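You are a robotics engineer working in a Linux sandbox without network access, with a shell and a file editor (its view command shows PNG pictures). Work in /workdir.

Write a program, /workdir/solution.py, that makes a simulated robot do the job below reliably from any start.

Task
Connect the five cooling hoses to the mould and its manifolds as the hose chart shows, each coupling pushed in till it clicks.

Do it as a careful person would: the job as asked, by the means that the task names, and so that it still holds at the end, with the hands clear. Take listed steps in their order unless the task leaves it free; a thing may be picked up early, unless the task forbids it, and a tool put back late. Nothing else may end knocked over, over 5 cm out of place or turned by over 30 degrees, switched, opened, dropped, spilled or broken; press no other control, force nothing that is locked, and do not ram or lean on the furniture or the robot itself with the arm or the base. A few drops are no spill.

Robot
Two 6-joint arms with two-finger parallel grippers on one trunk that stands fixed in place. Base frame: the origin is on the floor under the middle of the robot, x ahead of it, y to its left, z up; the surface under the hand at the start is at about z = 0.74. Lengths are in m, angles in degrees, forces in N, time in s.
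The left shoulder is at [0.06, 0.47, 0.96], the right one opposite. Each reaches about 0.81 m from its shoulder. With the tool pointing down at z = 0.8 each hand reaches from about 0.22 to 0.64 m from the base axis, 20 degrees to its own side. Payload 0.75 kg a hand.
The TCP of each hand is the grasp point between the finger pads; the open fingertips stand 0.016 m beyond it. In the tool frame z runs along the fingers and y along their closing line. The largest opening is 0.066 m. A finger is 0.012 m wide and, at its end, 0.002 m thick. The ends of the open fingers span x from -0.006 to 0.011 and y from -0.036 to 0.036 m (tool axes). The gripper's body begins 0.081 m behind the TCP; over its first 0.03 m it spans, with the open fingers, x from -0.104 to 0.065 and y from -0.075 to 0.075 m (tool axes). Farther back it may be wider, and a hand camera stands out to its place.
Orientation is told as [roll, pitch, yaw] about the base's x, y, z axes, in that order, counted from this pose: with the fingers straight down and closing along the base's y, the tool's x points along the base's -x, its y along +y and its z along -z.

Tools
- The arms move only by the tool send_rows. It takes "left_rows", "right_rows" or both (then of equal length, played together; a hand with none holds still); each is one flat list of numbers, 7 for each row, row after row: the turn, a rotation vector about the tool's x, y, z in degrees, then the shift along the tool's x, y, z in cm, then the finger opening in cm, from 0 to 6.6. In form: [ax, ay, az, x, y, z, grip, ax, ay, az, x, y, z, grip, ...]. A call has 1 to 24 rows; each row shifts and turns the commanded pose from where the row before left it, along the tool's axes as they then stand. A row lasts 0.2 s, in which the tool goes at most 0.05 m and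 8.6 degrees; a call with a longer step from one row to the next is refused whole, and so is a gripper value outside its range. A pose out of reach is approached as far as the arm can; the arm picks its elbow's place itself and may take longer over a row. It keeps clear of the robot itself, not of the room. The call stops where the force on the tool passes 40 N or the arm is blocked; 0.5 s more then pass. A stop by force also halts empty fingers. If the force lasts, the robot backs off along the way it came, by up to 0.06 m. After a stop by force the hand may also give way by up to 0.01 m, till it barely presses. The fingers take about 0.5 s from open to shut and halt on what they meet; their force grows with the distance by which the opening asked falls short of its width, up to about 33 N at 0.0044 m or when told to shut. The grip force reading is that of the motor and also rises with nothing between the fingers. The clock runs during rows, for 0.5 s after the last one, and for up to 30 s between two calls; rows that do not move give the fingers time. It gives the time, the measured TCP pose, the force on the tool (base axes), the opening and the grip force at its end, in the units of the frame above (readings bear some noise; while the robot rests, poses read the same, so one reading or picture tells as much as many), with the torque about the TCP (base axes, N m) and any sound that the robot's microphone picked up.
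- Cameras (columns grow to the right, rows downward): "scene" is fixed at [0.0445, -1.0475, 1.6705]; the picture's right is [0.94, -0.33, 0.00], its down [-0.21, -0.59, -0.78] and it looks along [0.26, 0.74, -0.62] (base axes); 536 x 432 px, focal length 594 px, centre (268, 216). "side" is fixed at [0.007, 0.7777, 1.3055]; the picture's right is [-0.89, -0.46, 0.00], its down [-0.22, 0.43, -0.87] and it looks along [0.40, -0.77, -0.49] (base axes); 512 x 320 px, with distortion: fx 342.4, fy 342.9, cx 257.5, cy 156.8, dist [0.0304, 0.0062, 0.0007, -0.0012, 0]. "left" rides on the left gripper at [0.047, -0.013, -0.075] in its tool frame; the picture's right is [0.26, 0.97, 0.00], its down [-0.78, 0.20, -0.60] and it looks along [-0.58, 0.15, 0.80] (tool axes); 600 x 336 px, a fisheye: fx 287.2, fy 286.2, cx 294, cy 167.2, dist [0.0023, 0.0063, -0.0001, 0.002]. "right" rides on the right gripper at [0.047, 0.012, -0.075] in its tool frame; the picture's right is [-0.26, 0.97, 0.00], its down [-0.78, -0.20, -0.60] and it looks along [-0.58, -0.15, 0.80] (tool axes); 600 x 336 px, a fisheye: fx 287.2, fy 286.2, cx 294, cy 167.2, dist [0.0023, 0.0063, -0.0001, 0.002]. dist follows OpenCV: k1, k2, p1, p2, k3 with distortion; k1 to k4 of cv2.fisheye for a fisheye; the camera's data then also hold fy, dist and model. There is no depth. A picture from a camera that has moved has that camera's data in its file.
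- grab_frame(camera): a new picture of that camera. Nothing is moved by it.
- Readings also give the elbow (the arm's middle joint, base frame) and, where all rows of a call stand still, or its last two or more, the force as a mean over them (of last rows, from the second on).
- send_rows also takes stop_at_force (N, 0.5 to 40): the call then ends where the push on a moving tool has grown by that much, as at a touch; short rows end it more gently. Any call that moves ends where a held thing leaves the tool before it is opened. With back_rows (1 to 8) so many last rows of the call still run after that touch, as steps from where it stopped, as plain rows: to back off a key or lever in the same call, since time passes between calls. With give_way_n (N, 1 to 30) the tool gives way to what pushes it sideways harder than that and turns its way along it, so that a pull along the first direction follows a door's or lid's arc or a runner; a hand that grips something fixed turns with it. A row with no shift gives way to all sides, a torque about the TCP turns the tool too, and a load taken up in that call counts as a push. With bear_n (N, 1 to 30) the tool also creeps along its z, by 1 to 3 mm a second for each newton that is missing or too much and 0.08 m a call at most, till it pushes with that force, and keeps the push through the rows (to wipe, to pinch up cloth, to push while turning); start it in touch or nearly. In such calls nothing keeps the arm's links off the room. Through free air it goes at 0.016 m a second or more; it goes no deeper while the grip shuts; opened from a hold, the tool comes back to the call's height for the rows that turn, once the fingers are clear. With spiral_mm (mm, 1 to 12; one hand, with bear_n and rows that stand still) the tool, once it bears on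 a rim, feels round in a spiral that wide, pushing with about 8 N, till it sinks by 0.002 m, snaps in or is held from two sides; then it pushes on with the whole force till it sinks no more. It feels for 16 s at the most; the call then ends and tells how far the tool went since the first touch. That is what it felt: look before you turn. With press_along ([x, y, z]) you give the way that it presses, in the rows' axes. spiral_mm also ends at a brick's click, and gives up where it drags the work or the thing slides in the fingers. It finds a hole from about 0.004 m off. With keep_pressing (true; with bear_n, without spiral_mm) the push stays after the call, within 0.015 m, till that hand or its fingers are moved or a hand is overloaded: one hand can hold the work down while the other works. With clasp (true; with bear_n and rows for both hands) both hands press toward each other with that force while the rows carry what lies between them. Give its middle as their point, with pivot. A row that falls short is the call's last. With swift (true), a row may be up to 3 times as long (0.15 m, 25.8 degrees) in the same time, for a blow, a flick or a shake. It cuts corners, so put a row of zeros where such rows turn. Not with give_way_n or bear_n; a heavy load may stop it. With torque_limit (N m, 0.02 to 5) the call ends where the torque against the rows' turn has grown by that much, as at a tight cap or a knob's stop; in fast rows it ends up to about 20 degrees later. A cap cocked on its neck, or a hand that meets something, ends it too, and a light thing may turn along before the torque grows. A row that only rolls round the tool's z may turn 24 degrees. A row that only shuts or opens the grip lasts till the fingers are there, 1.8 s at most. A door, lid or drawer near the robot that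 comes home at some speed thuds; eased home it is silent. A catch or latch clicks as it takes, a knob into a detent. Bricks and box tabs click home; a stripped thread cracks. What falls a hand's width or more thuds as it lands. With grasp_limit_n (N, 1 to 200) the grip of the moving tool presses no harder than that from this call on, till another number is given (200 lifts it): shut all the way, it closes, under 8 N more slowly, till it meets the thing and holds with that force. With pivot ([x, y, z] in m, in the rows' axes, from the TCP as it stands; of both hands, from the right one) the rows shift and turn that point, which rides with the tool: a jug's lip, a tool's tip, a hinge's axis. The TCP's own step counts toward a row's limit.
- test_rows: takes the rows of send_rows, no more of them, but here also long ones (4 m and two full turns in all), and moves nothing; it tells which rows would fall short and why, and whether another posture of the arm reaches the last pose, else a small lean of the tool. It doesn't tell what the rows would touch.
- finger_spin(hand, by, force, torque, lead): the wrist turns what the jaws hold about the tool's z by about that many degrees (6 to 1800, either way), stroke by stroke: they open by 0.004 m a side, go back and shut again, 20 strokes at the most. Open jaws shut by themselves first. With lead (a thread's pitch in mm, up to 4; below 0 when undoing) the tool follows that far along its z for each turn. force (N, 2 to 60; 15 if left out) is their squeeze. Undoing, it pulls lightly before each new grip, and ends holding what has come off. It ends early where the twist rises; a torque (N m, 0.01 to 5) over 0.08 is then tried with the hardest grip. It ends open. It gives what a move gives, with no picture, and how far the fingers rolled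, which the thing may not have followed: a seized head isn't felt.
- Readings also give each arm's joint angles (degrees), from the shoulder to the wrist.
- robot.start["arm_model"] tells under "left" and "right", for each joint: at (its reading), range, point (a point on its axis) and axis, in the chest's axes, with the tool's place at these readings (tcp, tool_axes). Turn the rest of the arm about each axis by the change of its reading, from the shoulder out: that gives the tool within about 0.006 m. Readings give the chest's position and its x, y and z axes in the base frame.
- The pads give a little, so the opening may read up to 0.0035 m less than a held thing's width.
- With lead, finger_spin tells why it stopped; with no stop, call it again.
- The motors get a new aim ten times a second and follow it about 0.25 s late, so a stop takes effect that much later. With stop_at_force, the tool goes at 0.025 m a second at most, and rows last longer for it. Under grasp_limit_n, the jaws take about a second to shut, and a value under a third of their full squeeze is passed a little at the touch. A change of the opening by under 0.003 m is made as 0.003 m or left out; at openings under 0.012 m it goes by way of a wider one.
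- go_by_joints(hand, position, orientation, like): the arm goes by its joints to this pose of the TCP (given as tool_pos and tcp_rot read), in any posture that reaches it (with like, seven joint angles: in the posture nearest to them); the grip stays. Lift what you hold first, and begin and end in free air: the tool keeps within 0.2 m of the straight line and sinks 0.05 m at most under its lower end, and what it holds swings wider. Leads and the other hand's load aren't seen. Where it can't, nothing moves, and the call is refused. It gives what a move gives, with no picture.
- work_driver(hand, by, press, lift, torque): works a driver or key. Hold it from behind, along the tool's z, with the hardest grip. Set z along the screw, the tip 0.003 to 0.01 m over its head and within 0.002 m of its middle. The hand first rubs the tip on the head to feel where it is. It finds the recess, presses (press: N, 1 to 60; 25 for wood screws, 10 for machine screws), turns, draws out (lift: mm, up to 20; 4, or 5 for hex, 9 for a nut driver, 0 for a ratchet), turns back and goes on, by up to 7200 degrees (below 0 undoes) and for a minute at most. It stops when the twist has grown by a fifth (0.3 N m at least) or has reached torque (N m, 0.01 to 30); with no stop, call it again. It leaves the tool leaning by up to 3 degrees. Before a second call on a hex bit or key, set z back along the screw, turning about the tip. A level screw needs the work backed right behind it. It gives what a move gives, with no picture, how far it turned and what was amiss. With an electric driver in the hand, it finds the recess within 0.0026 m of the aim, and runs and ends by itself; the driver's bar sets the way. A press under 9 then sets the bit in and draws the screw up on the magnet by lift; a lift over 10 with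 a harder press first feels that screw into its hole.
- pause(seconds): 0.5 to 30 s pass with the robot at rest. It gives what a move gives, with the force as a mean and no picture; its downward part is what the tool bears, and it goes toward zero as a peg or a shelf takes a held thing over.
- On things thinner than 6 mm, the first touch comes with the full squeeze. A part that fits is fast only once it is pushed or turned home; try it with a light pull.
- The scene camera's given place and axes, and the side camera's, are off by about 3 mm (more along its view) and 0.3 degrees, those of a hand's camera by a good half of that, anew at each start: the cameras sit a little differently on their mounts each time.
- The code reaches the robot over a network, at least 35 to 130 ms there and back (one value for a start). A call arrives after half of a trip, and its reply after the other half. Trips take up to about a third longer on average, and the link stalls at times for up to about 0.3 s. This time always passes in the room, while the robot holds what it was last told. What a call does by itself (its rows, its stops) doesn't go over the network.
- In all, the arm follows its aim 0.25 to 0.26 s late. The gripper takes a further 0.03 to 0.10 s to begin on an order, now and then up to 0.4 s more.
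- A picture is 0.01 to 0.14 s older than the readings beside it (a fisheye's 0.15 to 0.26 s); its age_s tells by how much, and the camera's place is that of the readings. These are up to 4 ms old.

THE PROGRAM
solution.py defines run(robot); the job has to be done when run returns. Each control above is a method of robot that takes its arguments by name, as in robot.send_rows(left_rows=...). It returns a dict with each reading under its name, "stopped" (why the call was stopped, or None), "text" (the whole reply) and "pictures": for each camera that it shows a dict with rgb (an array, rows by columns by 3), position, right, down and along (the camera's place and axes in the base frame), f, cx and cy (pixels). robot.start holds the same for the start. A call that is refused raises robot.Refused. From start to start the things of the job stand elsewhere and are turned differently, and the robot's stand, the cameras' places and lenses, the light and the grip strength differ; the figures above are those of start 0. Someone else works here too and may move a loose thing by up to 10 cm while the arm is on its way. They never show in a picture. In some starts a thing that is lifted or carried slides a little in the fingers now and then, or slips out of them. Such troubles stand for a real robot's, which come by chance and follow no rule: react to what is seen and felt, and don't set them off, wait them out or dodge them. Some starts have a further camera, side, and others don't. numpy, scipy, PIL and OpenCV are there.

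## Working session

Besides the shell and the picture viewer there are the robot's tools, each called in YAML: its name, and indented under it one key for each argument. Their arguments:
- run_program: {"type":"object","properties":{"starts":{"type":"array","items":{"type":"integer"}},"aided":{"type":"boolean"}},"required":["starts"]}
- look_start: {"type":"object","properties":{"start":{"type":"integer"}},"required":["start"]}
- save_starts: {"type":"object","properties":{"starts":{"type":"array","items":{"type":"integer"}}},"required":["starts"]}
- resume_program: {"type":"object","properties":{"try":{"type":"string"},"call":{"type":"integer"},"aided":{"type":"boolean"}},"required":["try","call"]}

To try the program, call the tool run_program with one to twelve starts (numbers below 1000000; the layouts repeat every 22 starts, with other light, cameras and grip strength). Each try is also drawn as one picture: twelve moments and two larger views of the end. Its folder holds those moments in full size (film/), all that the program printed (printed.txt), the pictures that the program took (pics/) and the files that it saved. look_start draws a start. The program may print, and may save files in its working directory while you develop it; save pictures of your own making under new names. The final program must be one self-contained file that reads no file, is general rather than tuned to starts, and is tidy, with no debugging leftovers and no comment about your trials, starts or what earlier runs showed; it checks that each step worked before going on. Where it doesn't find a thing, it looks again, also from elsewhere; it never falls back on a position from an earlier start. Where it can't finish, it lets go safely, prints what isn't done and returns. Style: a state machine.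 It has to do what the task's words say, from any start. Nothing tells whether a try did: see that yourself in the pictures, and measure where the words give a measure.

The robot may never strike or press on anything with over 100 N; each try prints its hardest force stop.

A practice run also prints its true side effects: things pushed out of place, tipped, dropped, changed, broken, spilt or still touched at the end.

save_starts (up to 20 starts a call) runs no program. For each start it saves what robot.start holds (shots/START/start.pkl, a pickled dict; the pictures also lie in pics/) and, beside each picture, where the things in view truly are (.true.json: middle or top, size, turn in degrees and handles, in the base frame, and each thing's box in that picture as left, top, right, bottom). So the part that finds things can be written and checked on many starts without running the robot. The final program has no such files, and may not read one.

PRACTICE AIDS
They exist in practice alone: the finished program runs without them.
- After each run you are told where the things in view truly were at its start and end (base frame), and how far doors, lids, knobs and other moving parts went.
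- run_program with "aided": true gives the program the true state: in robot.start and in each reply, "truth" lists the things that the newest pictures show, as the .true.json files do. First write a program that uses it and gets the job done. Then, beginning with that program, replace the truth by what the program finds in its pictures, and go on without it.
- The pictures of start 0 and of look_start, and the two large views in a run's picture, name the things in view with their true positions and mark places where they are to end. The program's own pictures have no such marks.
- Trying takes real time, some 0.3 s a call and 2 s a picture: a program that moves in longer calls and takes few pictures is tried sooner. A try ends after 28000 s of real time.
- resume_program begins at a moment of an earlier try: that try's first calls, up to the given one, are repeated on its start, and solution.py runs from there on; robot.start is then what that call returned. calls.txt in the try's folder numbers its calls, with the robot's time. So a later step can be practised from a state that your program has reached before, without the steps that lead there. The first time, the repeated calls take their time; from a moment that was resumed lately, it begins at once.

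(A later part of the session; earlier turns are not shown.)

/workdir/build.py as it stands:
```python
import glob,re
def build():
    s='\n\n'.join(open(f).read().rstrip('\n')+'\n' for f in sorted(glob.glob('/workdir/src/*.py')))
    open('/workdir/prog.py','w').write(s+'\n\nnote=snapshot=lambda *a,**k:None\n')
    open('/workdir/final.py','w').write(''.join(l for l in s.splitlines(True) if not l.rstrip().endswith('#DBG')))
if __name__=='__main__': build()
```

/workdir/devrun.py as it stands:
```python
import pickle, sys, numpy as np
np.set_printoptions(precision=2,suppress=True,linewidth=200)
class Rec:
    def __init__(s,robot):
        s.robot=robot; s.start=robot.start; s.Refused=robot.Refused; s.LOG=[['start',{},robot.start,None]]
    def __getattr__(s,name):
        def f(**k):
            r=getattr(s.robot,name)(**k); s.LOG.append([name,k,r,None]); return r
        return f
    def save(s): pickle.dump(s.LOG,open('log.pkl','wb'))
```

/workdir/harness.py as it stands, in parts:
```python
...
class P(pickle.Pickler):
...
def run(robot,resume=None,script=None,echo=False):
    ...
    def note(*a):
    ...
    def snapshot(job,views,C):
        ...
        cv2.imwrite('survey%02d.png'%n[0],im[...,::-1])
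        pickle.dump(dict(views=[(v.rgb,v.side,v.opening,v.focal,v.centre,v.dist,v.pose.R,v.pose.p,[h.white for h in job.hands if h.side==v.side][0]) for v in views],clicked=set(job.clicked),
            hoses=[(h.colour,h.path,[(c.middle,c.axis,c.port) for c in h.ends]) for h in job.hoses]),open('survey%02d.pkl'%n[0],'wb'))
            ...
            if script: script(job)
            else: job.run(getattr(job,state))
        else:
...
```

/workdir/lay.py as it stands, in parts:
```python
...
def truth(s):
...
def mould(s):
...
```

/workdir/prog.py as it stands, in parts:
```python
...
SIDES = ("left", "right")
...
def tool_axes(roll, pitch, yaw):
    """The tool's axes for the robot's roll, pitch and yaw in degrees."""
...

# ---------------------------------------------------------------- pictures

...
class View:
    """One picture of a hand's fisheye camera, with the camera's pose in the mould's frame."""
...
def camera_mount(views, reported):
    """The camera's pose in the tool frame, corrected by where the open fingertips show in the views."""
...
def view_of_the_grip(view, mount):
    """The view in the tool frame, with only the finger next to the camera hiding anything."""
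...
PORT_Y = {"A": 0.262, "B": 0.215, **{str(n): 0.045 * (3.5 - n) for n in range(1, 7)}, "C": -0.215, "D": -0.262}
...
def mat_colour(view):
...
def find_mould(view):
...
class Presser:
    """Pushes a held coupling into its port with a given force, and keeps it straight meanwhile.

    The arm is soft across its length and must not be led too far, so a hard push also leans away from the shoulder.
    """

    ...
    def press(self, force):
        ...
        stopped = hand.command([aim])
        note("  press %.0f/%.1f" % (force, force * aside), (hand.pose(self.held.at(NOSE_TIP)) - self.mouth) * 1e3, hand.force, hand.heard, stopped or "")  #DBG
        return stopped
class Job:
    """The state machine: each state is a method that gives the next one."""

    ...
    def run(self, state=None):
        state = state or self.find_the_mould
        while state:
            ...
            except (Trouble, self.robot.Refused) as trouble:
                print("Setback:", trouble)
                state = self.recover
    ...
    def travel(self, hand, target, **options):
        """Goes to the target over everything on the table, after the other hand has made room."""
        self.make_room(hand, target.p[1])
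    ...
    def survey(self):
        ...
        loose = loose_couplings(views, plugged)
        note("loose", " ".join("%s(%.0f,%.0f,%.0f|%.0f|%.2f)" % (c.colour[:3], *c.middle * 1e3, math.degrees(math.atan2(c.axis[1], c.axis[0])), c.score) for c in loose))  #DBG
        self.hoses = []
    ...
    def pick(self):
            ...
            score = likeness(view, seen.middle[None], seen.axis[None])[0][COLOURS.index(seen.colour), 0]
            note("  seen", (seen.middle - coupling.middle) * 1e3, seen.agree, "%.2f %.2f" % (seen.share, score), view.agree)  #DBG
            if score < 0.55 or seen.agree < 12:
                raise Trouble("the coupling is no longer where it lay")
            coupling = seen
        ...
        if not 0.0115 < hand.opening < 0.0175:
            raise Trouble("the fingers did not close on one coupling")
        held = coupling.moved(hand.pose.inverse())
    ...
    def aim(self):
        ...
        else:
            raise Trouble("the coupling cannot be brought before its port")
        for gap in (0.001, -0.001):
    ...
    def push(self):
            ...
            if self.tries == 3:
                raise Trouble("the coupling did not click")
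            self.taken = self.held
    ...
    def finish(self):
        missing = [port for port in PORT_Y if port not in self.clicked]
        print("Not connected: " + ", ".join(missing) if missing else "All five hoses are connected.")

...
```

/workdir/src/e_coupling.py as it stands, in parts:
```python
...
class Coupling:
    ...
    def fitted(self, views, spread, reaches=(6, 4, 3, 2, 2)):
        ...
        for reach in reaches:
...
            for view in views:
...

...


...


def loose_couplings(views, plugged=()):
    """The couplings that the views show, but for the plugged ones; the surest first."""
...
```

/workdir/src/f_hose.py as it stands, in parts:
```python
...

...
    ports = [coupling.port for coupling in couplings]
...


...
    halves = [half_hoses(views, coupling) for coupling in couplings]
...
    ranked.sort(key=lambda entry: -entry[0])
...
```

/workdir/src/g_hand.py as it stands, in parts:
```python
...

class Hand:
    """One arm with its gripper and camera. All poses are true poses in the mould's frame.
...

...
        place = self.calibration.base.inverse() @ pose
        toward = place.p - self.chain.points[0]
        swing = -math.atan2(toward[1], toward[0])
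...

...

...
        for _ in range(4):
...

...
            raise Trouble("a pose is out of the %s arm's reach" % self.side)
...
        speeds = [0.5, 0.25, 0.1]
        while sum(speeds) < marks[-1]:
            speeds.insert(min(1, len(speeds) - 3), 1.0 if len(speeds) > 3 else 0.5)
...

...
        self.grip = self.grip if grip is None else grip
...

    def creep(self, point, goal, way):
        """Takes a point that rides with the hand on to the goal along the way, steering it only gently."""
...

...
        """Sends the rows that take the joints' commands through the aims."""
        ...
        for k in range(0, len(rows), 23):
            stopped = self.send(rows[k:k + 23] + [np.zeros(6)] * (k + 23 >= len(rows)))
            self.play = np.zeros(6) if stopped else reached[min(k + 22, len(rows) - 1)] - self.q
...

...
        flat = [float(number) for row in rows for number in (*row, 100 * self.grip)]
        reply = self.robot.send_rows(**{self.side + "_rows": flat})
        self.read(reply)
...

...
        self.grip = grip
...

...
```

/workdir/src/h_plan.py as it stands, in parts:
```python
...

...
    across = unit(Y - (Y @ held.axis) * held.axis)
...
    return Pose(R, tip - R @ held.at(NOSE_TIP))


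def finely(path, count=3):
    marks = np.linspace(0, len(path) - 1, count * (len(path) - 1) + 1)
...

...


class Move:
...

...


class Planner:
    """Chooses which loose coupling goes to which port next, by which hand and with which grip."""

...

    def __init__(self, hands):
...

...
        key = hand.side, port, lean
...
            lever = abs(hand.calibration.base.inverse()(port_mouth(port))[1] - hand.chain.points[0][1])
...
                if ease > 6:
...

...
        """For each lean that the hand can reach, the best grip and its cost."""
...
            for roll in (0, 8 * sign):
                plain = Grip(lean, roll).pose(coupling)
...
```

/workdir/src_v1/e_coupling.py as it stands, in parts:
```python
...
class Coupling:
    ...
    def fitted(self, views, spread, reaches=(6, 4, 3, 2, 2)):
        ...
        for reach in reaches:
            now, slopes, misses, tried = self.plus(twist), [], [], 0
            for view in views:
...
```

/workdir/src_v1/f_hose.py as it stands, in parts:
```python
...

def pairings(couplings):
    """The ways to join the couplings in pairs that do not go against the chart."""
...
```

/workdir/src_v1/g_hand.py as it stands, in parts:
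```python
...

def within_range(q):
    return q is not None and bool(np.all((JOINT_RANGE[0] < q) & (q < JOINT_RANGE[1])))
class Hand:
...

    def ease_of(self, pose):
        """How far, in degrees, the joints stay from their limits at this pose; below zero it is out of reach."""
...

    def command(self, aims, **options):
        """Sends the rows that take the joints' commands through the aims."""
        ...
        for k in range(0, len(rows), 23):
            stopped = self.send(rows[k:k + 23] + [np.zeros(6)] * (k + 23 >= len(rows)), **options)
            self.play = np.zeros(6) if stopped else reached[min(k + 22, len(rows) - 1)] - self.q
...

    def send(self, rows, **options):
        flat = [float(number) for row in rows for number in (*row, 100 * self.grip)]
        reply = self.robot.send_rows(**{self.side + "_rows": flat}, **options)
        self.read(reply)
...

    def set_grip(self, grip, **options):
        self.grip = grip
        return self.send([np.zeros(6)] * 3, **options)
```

```bash
cd /workdir && cp -r src src_v1 && python3 - <<'E'
import re
p='src/g_hand.py'; s=open(p).read()
a=s.index('    def ease_of(self, pose):'); b=s.index('    def creep(')
s=s[:a]+'''    def joints_at(self, pose):
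        """The joint angles of the arm's usual posture at this pose, or None."""
        place = self.calibration.base.inverse() @ pose
        toward = place.p - self.chain.points[0]
        swing = -math.atan2(toward[1], toward[0])
        turn = math.remainder(swing + math.atan2(-place.R[1, 0], -place.R[0, 0]), math.tau)
        return self.calibration.joints_for(pose, np.array([swing, 0.5, 1.3, 0, 1.2, turn]))

    def ease_of(self, *poses):
        """How far, in degrees, the joints stay from their limits at these poses; below zero one is out of reach."""
        return min(-1.0 if q is None else math.degrees(min((q - JOINT_RANGE[0]).min(), (JOINT_RANGE[1] - q).min()))
                   for q in map(self.joints_at, poses))

    def reaching(self, place, q):
        """The joint angles q with the shoulder's and the elbow's changed so that the TCP is at this place."""
        q = q.copy()
        for _ in range(4):
            tool, axes, points = self.chain.links(q)
            slope = self.calibration.base.R @ np.cross(axes[:3], tool.p - points[:3]).T
            miss = place - self.calibration.tool(q).p
            q[:3] += np.clip(np.linalg.solve(slope.T @ slope + 1e-5 * np.eye(3), slope.T @ miss), -0.3, 0.3)
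        return np.clip(q, *JOINT_RANGE)

    def way_through(self, targets, pace):
        """Joint angles for each row: the TCP goes straight from target to target, gently at both ends, and the wrist turns evenly."""
        postures = [self.joints_at(target) for target in targets]
        if any(q is None for q in postures) or self.ease_of(targets[-1]) < 0:
            raise Trouble("a pose is out of the %s arm's reach" % self.side)
        corners = np.c_[[pose.p for pose in (self.pose, *targets)], np.clip([self.q, *postures], *JOINT_RANGE)]
        gaps = np.diff(corners, axis=0)
        lengths = np.maximum(np.linalg.norm(gaps[:, :3], axis=1), np.abs(gaps[:, 6:]).max(1) / 4) / pace
        marks = np.cumsum([0, *lengths + 1e-6])
        speeds = [0.5, 0.25, 0.1]
        while sum(speeds) < marks[-1]:
            speeds.insert(min(1, len(speeds) - 3), 1.0 if len(speeds) > 3 else 0.5)
        steps = np.array([np.interp(np.cumsum(speeds) / sum(speeds) * marks[-1], marks, column) for column in corners.T]).T
        return [self.reaching(step[:3], step[3:]) for step in steps]

    def go(self, *targets, grip=None, pace=0.032):
        """Moves through the targets; an early stop is a Trouble."""
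        self.grip = self.grip if grip is None else grip
        q, play, aims = self.q, self.play, []
        for goal in self.way_through(targets, pace):
            q, play = goal, np.clip(play + 12 * (goal - q), -self.PLAY, self.PLAY)
            aims.append(goal + play)
        stopped = self.command(aims)
        self.play = np.clip(self.play, -self.PLAY, self.PLAY)
        if stopped:
            raise Trouble("the %s hand was %s" % (self.side, stopped))

'''+s[b:]
a=s.index('def within_range'); b=s.index('class Hand:')
s=s[:a]+s[b:]
s=s.replace('def command(self, aims, **options):','def command(self, aims):').replace('(k + 23 >= len(rows)), **options)','(k + 23 >= len(rows)))')
s=s.replace('def send(self, rows, **options):','def send(self, rows):').replace('_rows": flat}, **options)','_rows": flat})')
s=s.replace('''def set_grip(self, grip, **options):
        self.grip = grip
        return self.send([np.zeros(6)] * 3, **options)''','''def set_grip(self, grip):
        self.grip = grip
        self.send([np.zeros(6)] * 3)

    def holds_coupling(self):
        return self.grip == 0 and 0.0115 < self.opening < 0.0175''')
open(p,'w').write(s)

p='src/f_hose.py'; s=open(p).read()
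a=s.index('def pairings(')
s=s[:a]+'''def may_join(a, b, couplings):
    """Whether a hose between these two couplings would not go against the chart."""
    ports = [coupling.port for coupling in couplings]
    return all(one.port is None or PARTNER[one.port] == other.port or other.port is None and PARTNER[one.port] not in ports
               for one, other in ((a, b), (b, a)))


def trace_hoses(views, couplings, count):
    """The hoses between couplings of one colour, of which there are so many; and by how much they beat the next best choice."""
    halves = [half_hoses(views, coupling) for coupling in couplings]
    hoses = [Hose((a, b), (first, second)) for (a, first), (b, second) in itertools.combinations(zip(couplings, halves), 2)
             if may_join(a, b, couplings)]
    if len(couplings) < 2 * count:
        hoses, count = [hose for hose in hoses if hose.score > 19 or all(end.port for end in hose.ends)], 1
    ranked = [(-1e3, ())]
    for chosen in itertools.combinations(hoses, count):
        ends = {end for hose in chosen for end in hose.ends}
        if len(ends) == 2 * count:
            shared = sum((np.linalg.norm(a.path[:, None] - b.path, axis=-1).min(1) < 0.006).sum() for a, b in itertools.combinations(chosen, 2))
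            ranked.append((sum(hose.score for hose in chosen) + sum(50 if end.port else 20 * end.score for end in ends) - 0.3 * shared, chosen))
    ranked.sort(key=lambda entry: -entry[0])
    return list(ranked[0][1]), ranked[0][0] - ranked[:2][-1][0]
'''
open(p,'w').write(s)

p='src/e_coupling.py'; s=open(p).read()
s=s.replace("now, slopes, misses, tried = self.plus(twist), [], [], 0","now, slopes, misses, tried = self.plus(twist), [np.zeros((0, 6))], [np.zeros(0)], 0")
s=s.replace('''def loose_couplings(''','''def seated_depth(views, port):
    """How deep a coupling of the port's colour sits in it, or None if the views show none there."""
    colour, depths = PORT_COLOUR[port], np.arange(0.002, 0.0171, 0.0015)
    middles = np.array([coupling_in(port, colour, depth).middle for depth in depths])
    scores = joint_likeness(views, middles, np.tile(X, (len(depths), 1)))[0][COLOURS.index(colour)]
    near = [view for view in views if np.linalg.norm(port_mouth(port) - view.pose.p) < 0.75 * SIGHT] or views
    fit = coupling_in(port, colour, depths[scores.argmax()]).fitted(near, np.diag([0.004, 0.0005, 0.0005, 0.02, 0.02, 0.02]) ** 2, (4, 3, 2, 2))
    note("  seat", port, "%.2f %.1f %d" % (scores.max(), 1e3 * (fit.at(NOSE_TIP)[0] - PORT_FACE), fit.agree))  #DBG
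    return fit.at(NOSE_TIP)[0] - PORT_FACE if scores.max() > 0.56 else None


def likeliest(view, coupling, twists):
    """The coupling changed by that one of the twists with which it best matches the view."""
    scores = likeness(view, coupling.middle + twists[:, :3], unit(coupling.axis + twists[:, 3:]))[0]
    return coupling.plus(twists[scores[COLOURS.index(coupling.colour)].argmax()])


def loose_couplings(''')
open(p,'w').write(s)

p='src/h_plan.py'; s=open(p).read()
a=s.index('def presenting('); b=s.index('def finely(')
s=s[:a]+'''def presenting(held, tip, roll, way=X):
    """The tool's pose that points the held coupling this way, with its tip at this place."""
    across = unit(Y - (Y @ held.axis) * held.axis)
    R = frame_along(way) @ rotation(math.radians(roll) * X) @ np.array([held.axis, across, np.cross(held.axis, across)])
    return Pose(R, tip - R @ held.at(NOSE_TIP))


'''+s[b:]
a=s.index('class Planner:')
s=s[:a]+'''def things_round(hoses, end):
    """Beads for all couplings and hoses, but for this coupling and the start of its hose."""
    return np.concatenate([coupling_beads(other) for hose in hoses for other in hose.ends if other is not end] +
                          [beads(finely(hose.path_from(end)[4:] if end in hose.ends else hose.path), HOSE_RADIUS) for hose in hoses])


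class Move:
    """A hand takes a hose's end with a grip, bound for a port. With no roll for that port it only lays it down on the way."""

    def __init__(self, cost, hose, end, port, hand, grip, roll):
        self.cost, self.hose, self.end, self.port, self.hand, self.grip, self.roll = cost, hose, end, port, hand, grip, roll


class Planner:
    """Chooses which loose coupling goes to which port next, by which hand and with which grip."""

    LEANS = (25, 17, 9, 31, 0)

    def __init__(self, hands):
        self.hands, self.approaches, self.setbacks = hands, {}, []

    def approach(self, hand, port, lean):
        """The cost of pushing into the port with this lean, and the best roll for it; far aside of its shoulder an arm is soft."""
        key = hand.side, port, lean
        if key not in self.approaches:
            held, sign, options = Grip(lean).held("blue"), -1 if hand.side == "left" else 1, [(np.inf, None)]
            lever = abs(hand.calibration.base.inverse()(port_mouth(port))[1] - hand.chain.points[0][1])
            for roll in (0, 8, 16, 24) if lever < 0.53 and lean > 0 else ():
                ease = hand.ease_of(*(presenting(held, port_mouth(port) + depth * X, sign * roll) for depth in (0.02, -0.04)))
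                if ease > 6:
                    options.append((6 * max(0.0, lever - 0.38) + 0.02 * roll + 0.03 * max(0, 22 - ease), sign * roll))
            self.approaches[key] = min(options)
        return self.approaches[key]

    def grips(self, hand, coupling, others):
        """For each lean that the hand can reach, the best grip and its cost."""
        sign = -1 if hand.side == "left" else 1
        for lean in self.LEANS:
            for roll in (0, 8 * sign):
                plain = Grip(lean, roll).pose(coupling)
                ease = hand.ease_of(plain, plain.shifted(0.07 * Z))
                if ease > 6:
                    options = [Grip(lean, roll, place, opening) for place in (-0.006, -0.010, -0.002) for opening in (0.034, 0.028, 0.0235)]
                    costs = {grip: 1.5 * hindrance(grip, coupling, others) + 30 * (0.034 - grip.opening) + 22 * abs(grip.place + 0.006)
                             for grip in options if not meets_mould(grip.pose(coupling), grip.opening)}
                    if costs:
                        grip = min(costs, key=costs.get)
                        yield costs[grip] + 0.02 * abs(lean - 22) + 0.03 * abs(roll) + 0.03 * max(0, 15 - ease), grip
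                    break

    def ways(self, hose, end, ports, others):
        """The cheapest move of this end toward each of the ports."""
        best = {}
        for hand in self.hands:
            for cost, grip in self.grips(hand, end, others):
                cost += sum(0.3 + 0.4 * (side == hand.side) + 0.3 * (lean == grip.lean)
                            for place, side, lean in self.setbacks if np.linalg.norm(place - end.middle) < 0.02)
                for port in ports:
                    further, roll = self.approach(hand, port, grip.lean)
                    move = Move(cost + (2.0 if roll is None else further), hose, end, port, hand, grip, roll)
                    best[port] = min(best.get(port, move), move, key=lambda m: m.cost)
        return best

    def spot_for(self, move, hoses):
        """A free place for the move's coupling from which it can be taken straight to its port, or None."""
        end, mate = move.end, move.hose.mate_of(move.end)
        rest = [hose for hose in hoses if hose is not move.hose]
        others = np.concatenate([coupling_beads(mate), *([things_round(rest, end)] if rest else [])])
        side, spots = 1 if move.hose.turning(end) > 0 else -1, []
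        for x, y, yaw in itertools.product((-0.07, -0.1, -0.13), np.arange(-0.45, 0.451, 0.025), np.radians((0, 25, -25))):
            spot = Coupling(end.colour, (x, y, LYING_HEIGHT), rotation(yaw * Z) @ X)
            span = spot.at(TAIL) - mate.at(TAIL)
            cost = hindrance(Grip(), spot, others) + 1.5 * sum(covering(hose.path, spot) for hose in rest) + 0.5 * abs(yaw)
            cost += 2 * np.linalg.norm(spot.middle - end.middle) + 15 * max(0.0, 0.07 - side * span[1])
            spots.append((cost + (40 if mate.port else 8) * max(0.0, np.linalg.norm(span) - 0.24), len(spots), spot))
        best = (np.inf, None)
        for cost, _, spot in sorted(spots)[:150]:
            pose = move.grip.pose(spot)
            if cost < best[0] and move.hand.ease_of(pose, pose.shifted(0.07 * Z)) > 6:
                onward = self.ways(move.hose, spot, [move.port], others).get(move.port)
                if onward and onward.roll is not None and cost + 0.5 * onward.cost < best[0]:
                    best = cost + 0.5 * onward.cost, spot
        return best[1]

    def moves(self, hoses, taken):
        """The possible next moves, in the order of their cost together with that of the best way on."""
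        loose = [(hose, end) for hose in hoses for end in hose.ends if end.port is None]
        ways = [self.ways(hose, end, [port for port in PORT_Y if PORT_COLOUR[port] == end.colour and port not in taken], things_round(hoses, end))
                for hose, end in loose]
        covers = {}

        def step_cost(placed, k, port):
            hose, end = loose[k]
            mate = hose.mate_of(end)
            other = mate.port or next((p for j, p in placed if loose[j][1] is mate), None)
            used = {*taken, *(p for _, p in placed)}
            if port in used or PORT_COLOUR[port] != end.colour or (PARTNER[port] != other if other else PARTNER[port] in used):
                return None
            if (k, port, other) not in covers:
                path = hose_between(coupling_in(port, end.colour), coupling_in(other, end.colour) if other else mate)
                covers[k, port, other] = [covering(path[:60] if c is mate else path, c) * (c is not end) for _, c in loose]
            done = {j for j, _ in placed}
            cost = 1.2 * sum(cover for j, cover in enumerate(covers[k, port, other]) if j not in done)
            cost += 6 * np.linalg.norm(port_mouth(port) - end.middle) ** 2
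            if not other:
                left = PORT_Y[port] > PORT_Y[PARTNER[port]]
                cost += 2.5 * (left != (hose.turning(end) > 0))
                cost += 2.0 * np.clip(((mate.at(TAIL)[1] - PORT_Y[port]) * (1 if left else -1) + 0.07) / 0.14, 0, 2)
                cost += 6 * max(0.0, np.linalg.norm(coupling_in(port, end.colour).at(TAIL) - mate.at(TAIL)) - 0.3)
                cost += 0.2 * sum(PORT_COLOUR[p] == end.colour and PARTNER[p] not in used for p in used)
            if placed:
                return cost + (0.3 * min(ways[k][port].cost, 2.5) if port in ways[k] else 2.0)
            return cost + ways[k][port].cost if port in ways[k] else None

        plans = [(0.0, ())]
        for _ in loose:
            longer = {}
            for total, placed in plans:
                for k, port in itertools.product(set(range(len(loose))) - {j for j, _ in placed}, PORT_Y):
                    cost = step_cost(placed, k, port)
                    if cost is not None:
                        plan = placed + ((k, port),)
                        key = plan[0], frozenset(plan)
                        longer[key] = min(longer.get(key, (np.inf,)), (total + cost, plan))
            plans = sorted(longer.values())[:600]
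        if plans: note("plan %.2f" % plans[0][0], " ".join("%s(%.0f,%.0f)>%s" % (loose[k][1].colour[:3], *loose[k][1].middle[:2] * 1e3, p) for k, p in plans[0][1]))  #DBG
        return [ways[k][port] for k, port in dict.fromkeys(plan[0] for _, plan in plans if plan)]
'''
open(p,'w').write(s)
E
```

```text
(no output)
```

```bash
cd /workdir && cat > src/i_job.py <<'E'
# ---------------------------------------------------------------- the job

HELD = np.diag([0.002, 0.0003, 0.002, 0.04, 0.015, 0.04]) ** 2
TRAVEL_HEIGHT, CARRY_HEIGHT, AIM_ABOVE, LATCHED_DEPTH = 0.14, 0.082, 0.0005, 0.0125
STATIONS = np.arange(-0.525, 0.56, 0.105)
MOST_SETBACKS, MOST_MOVES = 14, 32


def grid(*ranges):
    """All combinations of the ranges' values, one to a row."""
    return np.array(list(itertools.product(*ranges)), float)


class Presser:
    """Pushes a held coupling into its port with a given force, and keeps it straight meanwhile.

    The arm is soft across its length and must not be led too far, so a hard push also leans away from the shoulder.
    """

    LONGEST_LEAD = 0.070

    def __init__(self, hand, held, mouth, roll):
        self.hand, self.held, self.mouth, self.roll = hand, held, mouth, roll
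        self.play = np.clip(300 * (self.straight(mouth + 0.01 * X) - self.straight(mouth)), -1, 1) * hand.PLAY
        self.trim, self.lift, self.clicked = np.zeros(6), 0.0, False

    def straight(self, tip):
        q = self.hand.calibration.joints_for(presenting(self.held, tip, self.roll), self.hand.q)
        return self.hand.q if q is None else q

    def press(self, force):
        hand = self.hand
        tip = hand.pose(self.held.at(NOSE_TIP))
        q = self.straight(tip)
        self.trim = np.clip(self.trim + 0.4 * (q - hand.q), -0.02, 0.02)
        self.lift = np.clip(self.lift - 1500 * (tip[2] - self.mouth[2] - AIM_ABOVE), -6, 6)
        away = -Y if hand.side == "left" else Y
        for aside in np.arange(0, 0.8, 0.025):
            push = force * (X + aside * away - 0.12 * Z) + self.lift * (force > 0) * Z
            aim = q + self.trim + np.sign(force) * self.play + hand.lead_for(push, self.mouth)
            if np.linalg.norm(hand.chain.pose(aim + hand.SAG).p - hand.chain.pose(hand.q).p) < self.LONGEST_LEAD:
                break
        stopped = hand.command([aim])
        self.clicked = self.clicked or "snap" in hand.heard or "click" in hand.heard
        note("  press %.0f/%.1f" % (force, force * aside), (hand.pose(self.held.at(NOSE_TIP)) - self.mouth) * 1e3, hand.force, hand.heard, stopped or "")  #DBG
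        return stopped


class Job:
    """The state machine: each state is a method that gives the next one."""

    def __init__(self, robot):
        self.robot = robot
        self.hands = [Hand(robot, side) for side in SIDES]
        self.planner = Planner(self.hands)
        self.latched, self.hoses = set(), []
        self.move = self.hand = self.spot = self.held = None
        self.setbacks = self.moves_made = self.pushes = 0

    def run(self):
        state = self.find_the_mould
        state = getattr(self, getattr(self, "resume_at", "find_the_mould"))  #DBG
        while state:
            note("--", state.__name__)  #DBG
            try:
                state = state()
            except (Trouble, self.robot.Refused, np.linalg.LinAlgError) as trouble:
                print("Setback:", trouble)
                self.setbacks += 1
                state = self.let_go if state in (self.recover, self.lay_down) else self.recover

    # Moving about and looking

    def station(self, hand, y, near=False):
        return Pose(tool_axes(0, 6, 0), [-0.15 if near else max(-0.3, hand.calibration.base(0.225 * X)[0]), y, 0.2])

    def travel(self, hand, target, grip=WIDE_OPEN):
        """Goes to the target over everything on the table, after the other hand has made room."""
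        self.make_room(hand, target.p[1])
        corners = [pose.shifted(max(0.0, TRAVEL_HEIGHT - pose.p[2]) * Z) for pose in (hand.pose, target)]
        hand.go(*corners, target, grip=grip, pace=0.045)

    def make_room(self, hand, y):
        other = self.hands[hand is self.hands[0]]
        outward = 1 if other.side == "left" else -1
        if (other.pose.p[1] - y) * outward < 0.34:
            other.go(other.pose.shifted(max(0.0, TRAVEL_HEIGHT - other.pose.p[2]) * Z), self.station(other, y + 0.4 * outward), pace=0.045)

    def look_from(self, places, pose_at):
        """Views from these places along the table, each taken by the nearer hand."""
        middle, views = self.hands[0].calibration.base(np.array([0.3, 0, 1]))[1], []
        for hand in sorted(self.hands, key=lambda hand: abs(hand.pose.p[1] - middle)):
            own = sorted(y for y in places if (y > middle) == (hand.side == "left"))
            nearer_end = own and abs(own[-1] - hand.pose.p[1]) < abs(own[0] - hand.pose.p[1])
            for y in own[::-1] if nearer_end else own:
                if hand.ease_of(pose_at(hand, y)) > 0:
                    self.travel(hand, pose_at(hand, y))
                    views.append(hand.look())
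        return views

    def near_station(self, hand, y):
        return self.station(hand, y, near=True)

    def read_table(self, views):
        """Finds the couplings and the hoses between them. Tells whether all were found beyond doubt."""
        plugged = [coupling_in(port, PORT_COLOUR[port]) for port in sorted(self.latched)]
        loose, hoses, sure = loose_couplings(views, plugged), [], True
        note("loose", " ".join("%s(%.0f,%.0f,%.0f|%.0f|%.2f)" % (c.colour[:3], *c.middle * 1e3, math.degrees(math.atan2(c.axis[1], c.axis[0])), c.score) for c in loose))  #DBG
        for colour, pairs in CHART.items():
            for port in itertools.chain(*pairs):
                depth = seated_depth(views, port) if port not in self.latched and port in self.tried else None
                if depth is not None:
                    plugged.append(coupling_in(port, colour, depth))
                    loose = [c for c in loose if np.linalg.norm(c.middle - plugged[-1].middle) > 0.012]
            ends = [c for c in plugged + loose if c.colour == colour][:2 * len(pairs) + 1]
            found, margin = trace_hoses(views, ends, len(pairs))
            note("  ", colour, "%.1f" % margin, ["%.1f" % hose.score for hose in found])  #DBG
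            hoses, sure = hoses + found, sure and len(found) == len(pairs) and margin > 5
        self.hoses = hoses
        snapshot(self, views, loose + plugged)  #DBG
        for end in loose:
            if end.middle[2] < 0.0125:
                end.middle[2], end.axis = LYING_HEIGHT, unit(end.axis * (1, 1, 0))
        return sure

    def measure_held(self):
        """Finds the coupling between the fingers, where it may have slid."""
        view = view_of_the_grip(self.hand.look(), self.hand.calibration.mount)
        fits = [self.taken.fitted([view], HELD)]
        if fits[0].share < 0.4:
            across = np.cross(self.taken.axis, Y)
            for depth in (-0.004, 0, 0.003):
                twists = [np.r_[along * self.taken.axis + (depth + aside) * across, tilt * across] for along, aside, tilt in
                          grid(np.arange(-0.014, 0.0141, 0.001), (-0.001, 0, 0.001), np.arange(-0.6, 0.61, 0.05))]
                fits.append(likeliest(view, self.taken, np.array(twists)).fitted([view], HELD))
        best = max(fits, key=lambda fit: fit.agree + 5 * (fit is fits[0]))
        note("  held", best.middle * 1e3, best.axis, best.agree, "%.2f" % best.share, [fit.agree for fit in fits])  #DBG
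        if best.agree < 8 or not self.hand.holds_coupling():
            raise Trouble("the coupling does not show between the fingers")
        self.held = best
        if best is not fits[0]:
            self.taken = best

    def tip_offset(self):
        return self.hand.pose(self.held.at(NOSE_TIP)) - port_mouth(self.move.port)

    def before_port(self, gap):
        return presenting(self.held, port_mouth(self.move.port) + AIM_ABOVE * Z - gap * X, self.move.roll)

    def way_over_to(self, goal):
        """Poses that take the held coupling up, clear of the mould and over to the goal."""
        def above(pose, gap):
            nose = pose(self.held.at(NOSE_TIP))
            return pose.shifted(max(0.0, CARRY_HEIGHT - nose[2]) * Z + min(0.0, -gap - nose[0]) * X * (abs(nose[1]) < 0.32))

        start = self.hand.pose
        lifted = above(start, 0.03)
        back = start.shifted((lifted.p - start.p) * X)
        clear = lifted.shifted(min(0.0, -0.04 - lifted(self.held.at(NOSE_TIP))[0]) * X)
        return back, lifted, clear, above(goal, 0.04), goal

    # States

    def find_the_mould(self):
        for hand in self.hands:
            view = View(self.robot.start["pictures"][hand.side], hand.side, hand.opening)
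            mount = camera_mount([view], hand.reported.inverse() @ view.reported)
            hand.calibration = Calibration(hand.chain, find_mould(view)[0], mount, 0.015)
            hand.calibration.moved_to(hand.q)
            hand.calibration.locate(view, hand.q)
            hand.white = mat_colour(view)
        for hand in self.hands:
            outward, sightings = 1 if hand.side == "left" else -1, 0
            for y, yaw in ((0.2, 15), (0.42, 40), (0.3, 25), (0.1, 10), (0.15, 30)):
                if sightings < 2:
                    self.travel(hand, Pose(tool_axes(0, -5, -yaw * outward), [-0.18, y * outward, 0.15]))
                    sightings += hand.look().located
            note(hand.side, sightings)  #DBG
            if not sightings:
                print("The mould was not found.")
                return self.finish
        return self.survey

    def survey(self):
        """Looks over the part of the table where work is left; where something is missing, looks again from nearer."""
        if len(self.latched) == len(PORT_Y):
            return self.inspect
        places = [PORT_Y[port] for port in PORT_Y if port not in self.latched]
        places += [y for hose in self.hoses if {end.port for end in hose.ends} - self.latched for y in hose.path[:, 1]]
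        wanted = (STATIONS > min(places) - 0.1) & (STATIONS < max(places) + 0.1) | (len(self.hoses) < 5)
        far_off = {round(end.middle[1], 1) for hose in self.hoses for end in hose.ends if end.port is None and end.middle[0] > -0.025}
        views = self.look_from(STATIONS[wanted], self.station) + self.look_from(far_off, self.near_station)
        if not self.read_table(views):
            views += self.look_from(STATIONS[~wanted], self.station) + self.look_from(STATIONS[:-1] + 0.05, self.near_station)
            self.read_table(views)
        return self.choose

    def choose(self):
        if self.setbacks >= MOST_SETBACKS or self.moves_made >= MOST_MOVES:
            return self.finish
        self.moves_made += 1
        seated = [(hose, end) for hose in self.hoses for end in hose.ends if end.port and end.port not in self.latched]
        moves = [move for hose, end in seated for move in self.planner.ways(hose, end, [end.port], things_round(self.hoses, end)).values()
                 if move.roll is not None]
        for move in moves or self.planner.moves(self.hoses, self.latched | {end.port for _, end in seated}):
            self.spot = self.planner.spot_for(move, self.hoses) if move.roll is None else None
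            if self.spot or move.roll is not None:
                self.move, self.hand = move, move.hand
                note("move", move.hand.side, move.end.colour, move.end.middle * 1e3, move.port, vars(move.grip), "roll", move.roll, "cost %.2f" % move.cost, self.spot and self.spot.middle * 1e3)  #DBG
                return self.pick
        self.move = None
        raise Trouble("no coupling is seen that can be taken")

    def pick(self):
        hand, grip, coupling = self.hand, self.move.grip, self.move.end
        lying = coupling.middle[2] < 0.0125
        self.make_room(hand, PORT_Y[self.move.port])
        self.travel(hand, grip.pose(coupling).shifted(0.06 * Z), grip.opening)
        for height in (0.024, None):
            view, shifts = hand.look(), np.arange(-0.006, 0.0061, 0.0015)
            near = [np.r_[x, y, 0, turn * np.cross(Z, coupling.axis)] for x, y, turn in grid(shifts, shifts, np.arange(-0.2, 0.21, 0.1))]
            spread = np.diag([0.003, 0.003, 0.0008 if lying else 0.002, 0.08, 0.08, 0.03 if lying else 0.06]) ** 2
            seen = max((guess.fitted([view], spread, (9, 6, 4, 3, 2)) for guess in (coupling, likeliest(view, coupling, np.array(near)))),
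                       key=lambda fit: fit.agree)
            score = likeness(view, seen.middle[None], seen.axis[None])[0][COLOURS.index(seen.colour), 0]
            note("  seen", (seen.middle - coupling.middle) * 1e3, seen.agree, "%.2f %.2f" % (seen.share, score), view.agree)  #DBG
            if score < 0.55 or seen.agree < 12:
                raise Trouble("the coupling is no longer where it lay")
            coupling = seen
            if lying:
                coupling.middle[2], coupling.axis = LYING_HEIGHT, unit(coupling.axis * (1, 1, 0))
            if height:
                hand.go(grip.pose(coupling).shifted(height * Z), pace=0.02)
        goal = grip.pose(coupling)
        for height in (0.012, 0.004, 0.0):
            hand.creep(hand.pose(PINCH), goal(PINCH) + height * Z, -Z)
            note("  down", (hand.pose(PINCH) - goal(PINCH)) * 1e3, hand.force)  #DBG
        hand.set_grip(0)
        note("  shut", hand.opening, (hand.pose(PINCH) - goal(PINCH)) * 1e3)  #DBG
        if not hand.holds_coupling():
            raise Trouble("the fingers did not close on one coupling")
        held = coupling.moved(hand.pose.inverse())
        self.held = self.taken = Coupling(held.colour, held.middle * (1, 0, 1), held.axis * (1, 0, 1))
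        self.pushes = 0
        note("  taken", self.held.middle * 1e3, self.held.axis)  #DBG
        return self.push if self.move.end.port else self.lay_down if self.spot else self.carry

    def carry(self):
        self.hand.go(*self.way_over_to(self.before_port(0.038)), pace=0.025)
        return self.aim

    def aim(self):
        hand, mouth = self.hand, port_mouth(self.move.port) + AIM_ABOVE * Z
        self.measure_held()
        hand.go(self.before_port(0.022), pace=0.01)
        note("  tip", self.tip_offset() * 1e3, hand.pose.R @ self.held.axis)  #DBG
        for _ in range(4):
            for gap in (0.015, 0.01, 0.006, 0.003):
                hand.creep(hand.pose(self.held.at(NOSE_TIP)), mouth - gap * X, X)
                if gap in (0.015, 0.006):
                    self.measure_held()
                note("  tip", self.tip_offset() * 1e3)  #DBG
            if np.linalg.norm(self.tip_offset()[1:] - (0, AIM_ABOVE)) < 0.0015:
                break
            hand.go(self.before_port(0.034), self.before_port(0.022), pace=0.012)
        else:
            raise Trouble("the coupling cannot be brought before its port")
        for gap in (0.001, -0.001):
            hand.creep(hand.pose(self.held.at(NOSE_TIP)), mouth - gap * X, X)
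            note("  tip", self.tip_offset() * 1e3)  #DBG
        return self.push

    def push(self):
        """Pushes harder and harder till the coupling clicks, then tries it with a light pull."""
        hand, port = self.hand, self.move.port
        presser = Presser(hand, self.held, port_mouth(port), self.move.roll)
        self.tried.add(port)
        for force in (3, 7, 11, 15, 19, 22, 25, 27, 29, 31, 34):
            stopped, tip = presser.press(force), self.tip_offset()
            if presser.clicked or stopped or np.linalg.norm(tip[1:]) > 0.004 or force >= 19 and tip[0] < 0.006:
                break
        if not stopped:
            presser.press(force / 2)
        presser.press(0)
        if not hand.holds_coupling():
            raise Trouble("the coupling slipped from the fingers")
        if presser.clicked or self.move.end.port and tip[0] > LATCHED_DEPTH:
            presser.press(-6)
            fast = self.tip_offset()[0] > tip[0] - 0.003
            presser.press(0)
            if fast:
                self.latched.add(port)
                return self.let_go
        hand.go(hand.pose.shifted(-0.03 * X), pace=0.01)
        self.pushes += 1
        if self.pushes == 3:
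            raise Trouble("the coupling did not click")
        self.taken = self.held
        hand.go(self.before_port(0.038), pace=0.02)
        return self.aim

    def lay_down(self):
        goal = presenting(self.held, self.spot.at(NOSE_TIP) + 0.002 * Z, self.move.grip.roll, self.spot.axis)
        self.hand.go(*self.way_over_to(goal)[:-1], goal.shifted(0.03 * Z), pace=0.025)
        self.measure_held()
        goal = presenting(self.held, self.spot.at(NOSE_TIP) + 0.002 * Z, self.move.grip.roll, self.spot.axis)
        self.hand.go(goal, pace=0.01)
        return self.let_go

    def let_go(self):
        self.held = None
        for hand in self.hands:
            if hand.pose.p[2] < 0.1 or hand.grip == 0:
                hand.set_grip(0.028)
                try:
                    hand.go(hand.pose.shifted(0.05 * Z - 0.01 * X), pace=0.02)
                except Trouble as trouble:
                    print("Setback:", trouble)
        return self.survey if self.setbacks < MOST_SETBACKS else self.finish

    def recover(self):
        """Notes what went wrong, so that the next try differs, and finds a place for a coupling that is still held."""
        if self.move:
            self.planner.setbacks.append((self.move.end.middle, self.hand.side, self.move.grip.lean))
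        if self.held and self.hand.holds_coupling():
            self.spot = self.planner.spot_for(self.move, self.hoses)
            if self.spot:
                return self.lay_down
        return self.let_go

    def inspect(self):
        """Looks at every port from close by to see that its coupling is still home."""
        views = self.look_from((-0.2385, -0.09, 0.0, 0.09, 0.2385), lambda hand, y: Pose(tool_axes(0, 0, 0), [-0.11, y, 0.13]))
        self.latched = {port for port in PORT_Y if (seated_depth(views, port) or 0) > LATCHED_DEPTH}
        return self.finish if len(self.latched) == len(PORT_Y) else self.survey

    def finish(self):
        for hand, y in zip(self.hands, (0.3, -0.3)):
            try:
                self.travel(hand, self.station(hand, y))
            except (Trouble, self.robot.Refused) as trouble:
                print("Setback:", trouble)
        missing = [port for port in PORT_Y if port not in self.latched]
        print("Not connected: ports " + ", ".join(missing) if missing else "All five hoses are connected.")


def run(robot):
    Job(robot).run()
E
sed -i 's/self.latched, self.hoses = set(), \[\]/self.latched, self.tried, self.hoses = set(), set(), []/; s/self.move = self.hand = self.spot = self.held = None/self.move = self.hand = self.spot = self.held = self.taken = None/' src/i_job.py
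sed -i 's/set(job.clicked)/set(job.latched)/; s/else: job.run(getattr(job,state))/else: job.resume_at=state; job.run()/' harness.py
python3 build.py && cat > t5.py <<'E'
# offline planner on the true layouts
import harness,time
from lay import *
import prog
prog.note=lambda *a:print('   ',*a)
class R: pass
def job_for(s):
    d=load(s); r=R(); r.start=d; job=Job(r); p=np.mean([x[0] for x in mould(s)],0); p=np.array([0.48 if p[0]<0.5 else 0.535,round(p[1]/0.05)*0.05,.74])
    for h in job.hands:
        v=View(d['pictures'][h.side],h.side,.066); h.calibration=Calibration(h.chain,Pose(np.eye(3),p),h.reported.inverse()@v.reported,0.015)
    T=[t for t in truth(s) if 'hose' in t['name'] and 'bin' not in t['name'] or 'coupling' in t['name']]
    for i,t in enumerate(T):
        if t['name'].endswith('hose') and i+2<len(T) and 'coupling' in T[i+1]['name'] and 'coupling' in T[i+2]['name']:
            ends=[Coupling(t['name'].split()[0],np.array(c['middle'])-p,rotation(np.radians(c['turn']+90)*Z)@X) for c in T[i+1:i+3]]
            h=Hose.__new__(Hose); h.ends=tuple(ends); h.colour=ends[0].colour; h.path=hose_between(*ends)[::3]; job.hoses.append(h)
    return job
if __name__=='__main__':
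  for s in map(int,sys.argv[1:]):
    job=job_for(s); t=time.time(); print(s,len(job.hoses)); prog.note=lambda *a:None
    out=[]
    while True:
        M=job.planner.moves(job.hoses,job.latched)
        if not M: break
        m=M[0]; spot=job.planner.spot_for(m,job.hoses) if m.roll is None else None
        out.append('%s%s l%d%s %.1f'%(m.hand.side[0],m.port,m.grip.lean,'' if m.roll==0 else ' r%s'%m.roll,m.cost)+(' SPOT %s'%(spot and spot.middle[:2]) if m.roll is None else ''))
        if m.roll is None and not spot or len(out)>14: break
        c=spot or coupling_in(m.port,m.end.colour); m.end.middle,m.end.axis,m.end.port=c.middle,c.axis,c.port
        if c.port: job.latched.add(c.port)
        mate=m.hose.mate_of(m.end); gap=m.end.at(TAIL)-mate.at(TAIL); dd=np.linalg.norm(gap)
        if dd>0.28 and not mate.port: mate.middle[:2]+=gap[:2]/dd*(dd-0.28)
        m.hose.path=hose_between(*m.hose.ends)[::3]
    print('  ',' | '.join(out),'  %.0fs'%(time.time()-t))
E
python3 -c "
from lay import *
print(truth(2)[:2])"; (python3 t5.py 0 1 2 3 4 5 6 7 8 9 10 > tmp/o1 2>&1 & python3 t5.py 11 12 13 14 15 16 17 18 19 20 21 > tmp/o2 2>&1; wait; cat tmp/o1 tmp/o2)
```

```text
[{'name': 'blue hose', 'centre': [0.396, 0.465, 0.745], 'corners': [[0.332, 0.479, 0.744], [0.374, 0.403, 0.744], [0.5, 0.447, 0.748], [0.45, 0.557, 0.748]], 'top_z': 0.748, 'box': [238, 188, 300, 210]}, {'name': 'blue coupling', 'centre': [0.471, 0.567, 0.748], 'size': [0.016, 0.016, 0.052], 'yaw': -65.0, 'tilt': 90, 'foot_top_z': [0.74, 0.756], 'box': [276, 185, 291, 191]}]
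Traceback (most recent call last):
  File "/workdir/t5.py", line 18, in <module>
    for s in map(int,sys.argv[1:]):
                     ^^^
NameError: name 'sys' is not defined. Did you forget to import 'sys'?
Traceback (most recent call last):
  File "/workdir/t5.py", line 18, in <module>
    for s in map(int,sys.argv[1:]):
                     ^^^
NameError: name 'sys' is not defined. Did you forget to import 'sys'?
```

```bash
cd /workdir && sed -i "s/import harness,time/import harness,time,sys/; s/c\['middle'\]/c['centre']/; s/c\['turn'\]/c['yaw']/" t5.py; export OMP_NUM_THREADS=1; (python3 t5.py 0 1 2 3 4 5 6 7 8 9 10 > tmp/o1 2>&1 & python3 t5.py 11 12 13 14 15 16 17 18 19 20 21 > tmp/o2 2>&1; wait; cat tmp/o1 tmp/o2 | paste - - )
```

```text
0 5	   rC l17 0.1 | l2 l25 0.5 | lB l17 0.1 | r5 l25 0.4 | l1 l17 0.4 | lA l17 0.2 | r4 l25 r8 0.9 | r6 l17 0.4 | rD l9 0.3 | l3 l17 r-8 1.2   18s
1 5	   rC l25 0.1 | r6 l25 0.4 | rD l17 0.1 | l1 l25 0.1 | l3 l9 r-8 0.8 | lB l9 0.4 | lA l17 0.9 | r5 l25 r8 1.4 | l2 l17 0.3 | l4 l25 3.2   19s
2 5	   rC l25 0.1 | l2 l17 0.1 | l3 l9 0.4 | lB l9 0.3 | l5 l25 0.5 | l4 l25 0.3 | r6 l9 r8 1.2 | rD l9 0.3 | l1 l0 rNone 2.4 SPOT [-0.1  0.4] | l1 l9 0.4 | lA l9 0.4   25s
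3 5	   rC l25 0.1 | l2 l25 0.1 | lB l9 0.3 | l1 l17 0.1 | r6 l25 0.4 | rD l17 0.1 | l3 l17 0.7 | lA l9 0.3 | r5 l25 r8 1.2 | l4 l25 1.1   19s
4 5	   rC l25 0.1 | lB l17 0.2 | l2 l25 0.2 | l1 l17 0.2 | lA l9 0.3 | l3 l25 0.5 | l4 l31 1.0 | r5 l25 r8 1.1 | r6 l25 0.4 | rD l17 0.2   18s
5 5	   lB l25 0.1 | rC l9 0.3 | r4 l25 0.3 | r6 l9 0.3 | rD l9 0.3 | l1 l25 0.4 | lA l9 0.3 | r3 l25 0.8 | r5 l9 2.4 | l2 l25 r-8 1.1   21s
6 5	   rC l25 0.1 | lB l17 0.2 | l2 l17 0.1 | l3 l25 0.5 | l1 l17 0.3 | lA l9 0.3 | l5 l25 r-16 1.4 | r4 l25 r16 1.8 | r6 l31 0.5 | rD l17 0.1   20s
7 5	   l3 l25 0.1 | rC l25 0.1 | l2 l17 0.1 | lB l9 0.3 | l1 l17 0.2 | lA l9 0.3 | l5 l25 0.8 | l4 l25 0.5 | r6 l17 r16 1.4 | rD l17 0.2   20s
8 5	   rC l25 0.1 | l4 l25 0.3 | lB l9 0.3 | l3 l17 0.1 | r6 l25 r8 1.0 | rD l25 0.1 | l5 l17 r-8 1.4 | l2 l17 0.2 | l1 l17 0.1 | lA l9 0.4   22s
9 5	   l2 l25 0.1 | rC l25 0.1 | lB l9 0.3 | l3 l17 0.5 | l1 l9 0.3 | lA l9 0.3 | r5 l25 r8 1.1 | r4 l25 r16 2.0 | r6 l17 0.6 | rD l17 0.2   21s
10 5	   rC l17 0.1 | l2 l17 0.1 | lB l9 0.3 | l3 l17 0.5 | l1 l25 0.3 | lA l9 0.3 | l5 l25 r-16 1.5 | r4 l25 r16 1.5 | r6 l17 0.7 | rD l17 0.1   20s
11 5	   rC l25 0.1 | l2 l17 0.1 | l3 l25 0.1 | l5 l25 0.8 | l4 l25 0.4 | lB l9 1.3 | l1 l17 0.1 | lA l9 0.3 | r6 l17 r16 1.4 | rD l17 0.2   21s
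12 5	   rC l17 0.2 | l2 l25 0.1 | l3 l25 0.5 | lB l17 0.2 | l1 l9 0.4 | lA l9 0.5 | r5 l25 r8 1.0 | r6 l9 r8 0.9 | r4 l25 r16 1.5 | rD l17 0.3   21s
13 5	   l2 l25 0.1 | l3 l17 0.6 | lB l9 0.3 | l1 l9 0.3 | lA l9 0.3 | r6 l25 0.5 | rD l17 0.1 | r5 l25 r8 1.0 | rC l25 0.3 | r4 l25 r16 1.7   21s
14 5	   l2 l25 0.1 | rD l17 0.1 | lB l17 0.2 | l3 l25 0.5 | l1 l9 0.3 | lA l9 0.3 | r5 l25 r8 1.1 | r6 l25 0.4 | rC l25 0.1 | r4 l25 r16 3.9   19s
15 5	   l2 l25 0.1 | rD l17 0.2 | rC l25 0.1 | lB l17 0.2 | lA l9 0.3 | r5 l25 r8 1.2 | l1 l25 0.1 | l4 l25 1.0 | r6 l9 r8 1.8 | l3 l25 2.7   21s
16 5	   rC l25 0.1 | l3 l25 0.3 | l1 l25 0.1 | l4 l31 1.0 | r6 l17 0.7 | rD l9 0.3 | lA l9 0.5 | lB l17 0.4 | l5 l17 r-24 2.1 | l2 l17 0.3   19s
17 5	   l2 l25 0.3 | r6 l25 0.4 | l3 l17 0.7 | lB l9 0.3 | l1 l9 0.3 | lA l9 0.3 | r5 l25 r8 1.0 | rD l17 0.1 | rC l17 0.2 | r4 l17 r24 4.0   22s
18 5	   l2 l17 0.1 | l3 l17 0.3 | lB l9 0.3 | l1 l9 0.3 | lA l9 0.3 | r6 l25 r8 1.0 | rD l25 0.1 | l4 l25 0.3 | rC l25 0.3 | l5 l31 1.3   21s
19 5	   l2 l25 0.1 | lB l17 0.2 | rD l17 0.1 | r6 l25 0.4 | r5 l31 1.1 | l4 l25 0.9 | l3 l25 0.3 | l1 l9 0.4 | lA l9 0.3 | rC l25 2.4   19s
20 5	   r5 l25 0.1 | lB l25 0.1 | rC l9 0.3 | r4 l25 0.3 | r6 l25 0.3 | rD l9 0.5 | l1 l25 0.4 | lA l17 0.2 | r3 l25 1.0 | l2 l25 r-8 1.2   20s
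21 5	   r5 l25 0.1 | lB l17 0.1 | rC l9 0.3 | r4 l25 0.3 | r6 l9 0.3 | rD l9 0.3 | l2 l31 1.0 | l3 l25 r-16 1.5 | l1 l17 0.6 | lA l17 0.2   21s
```

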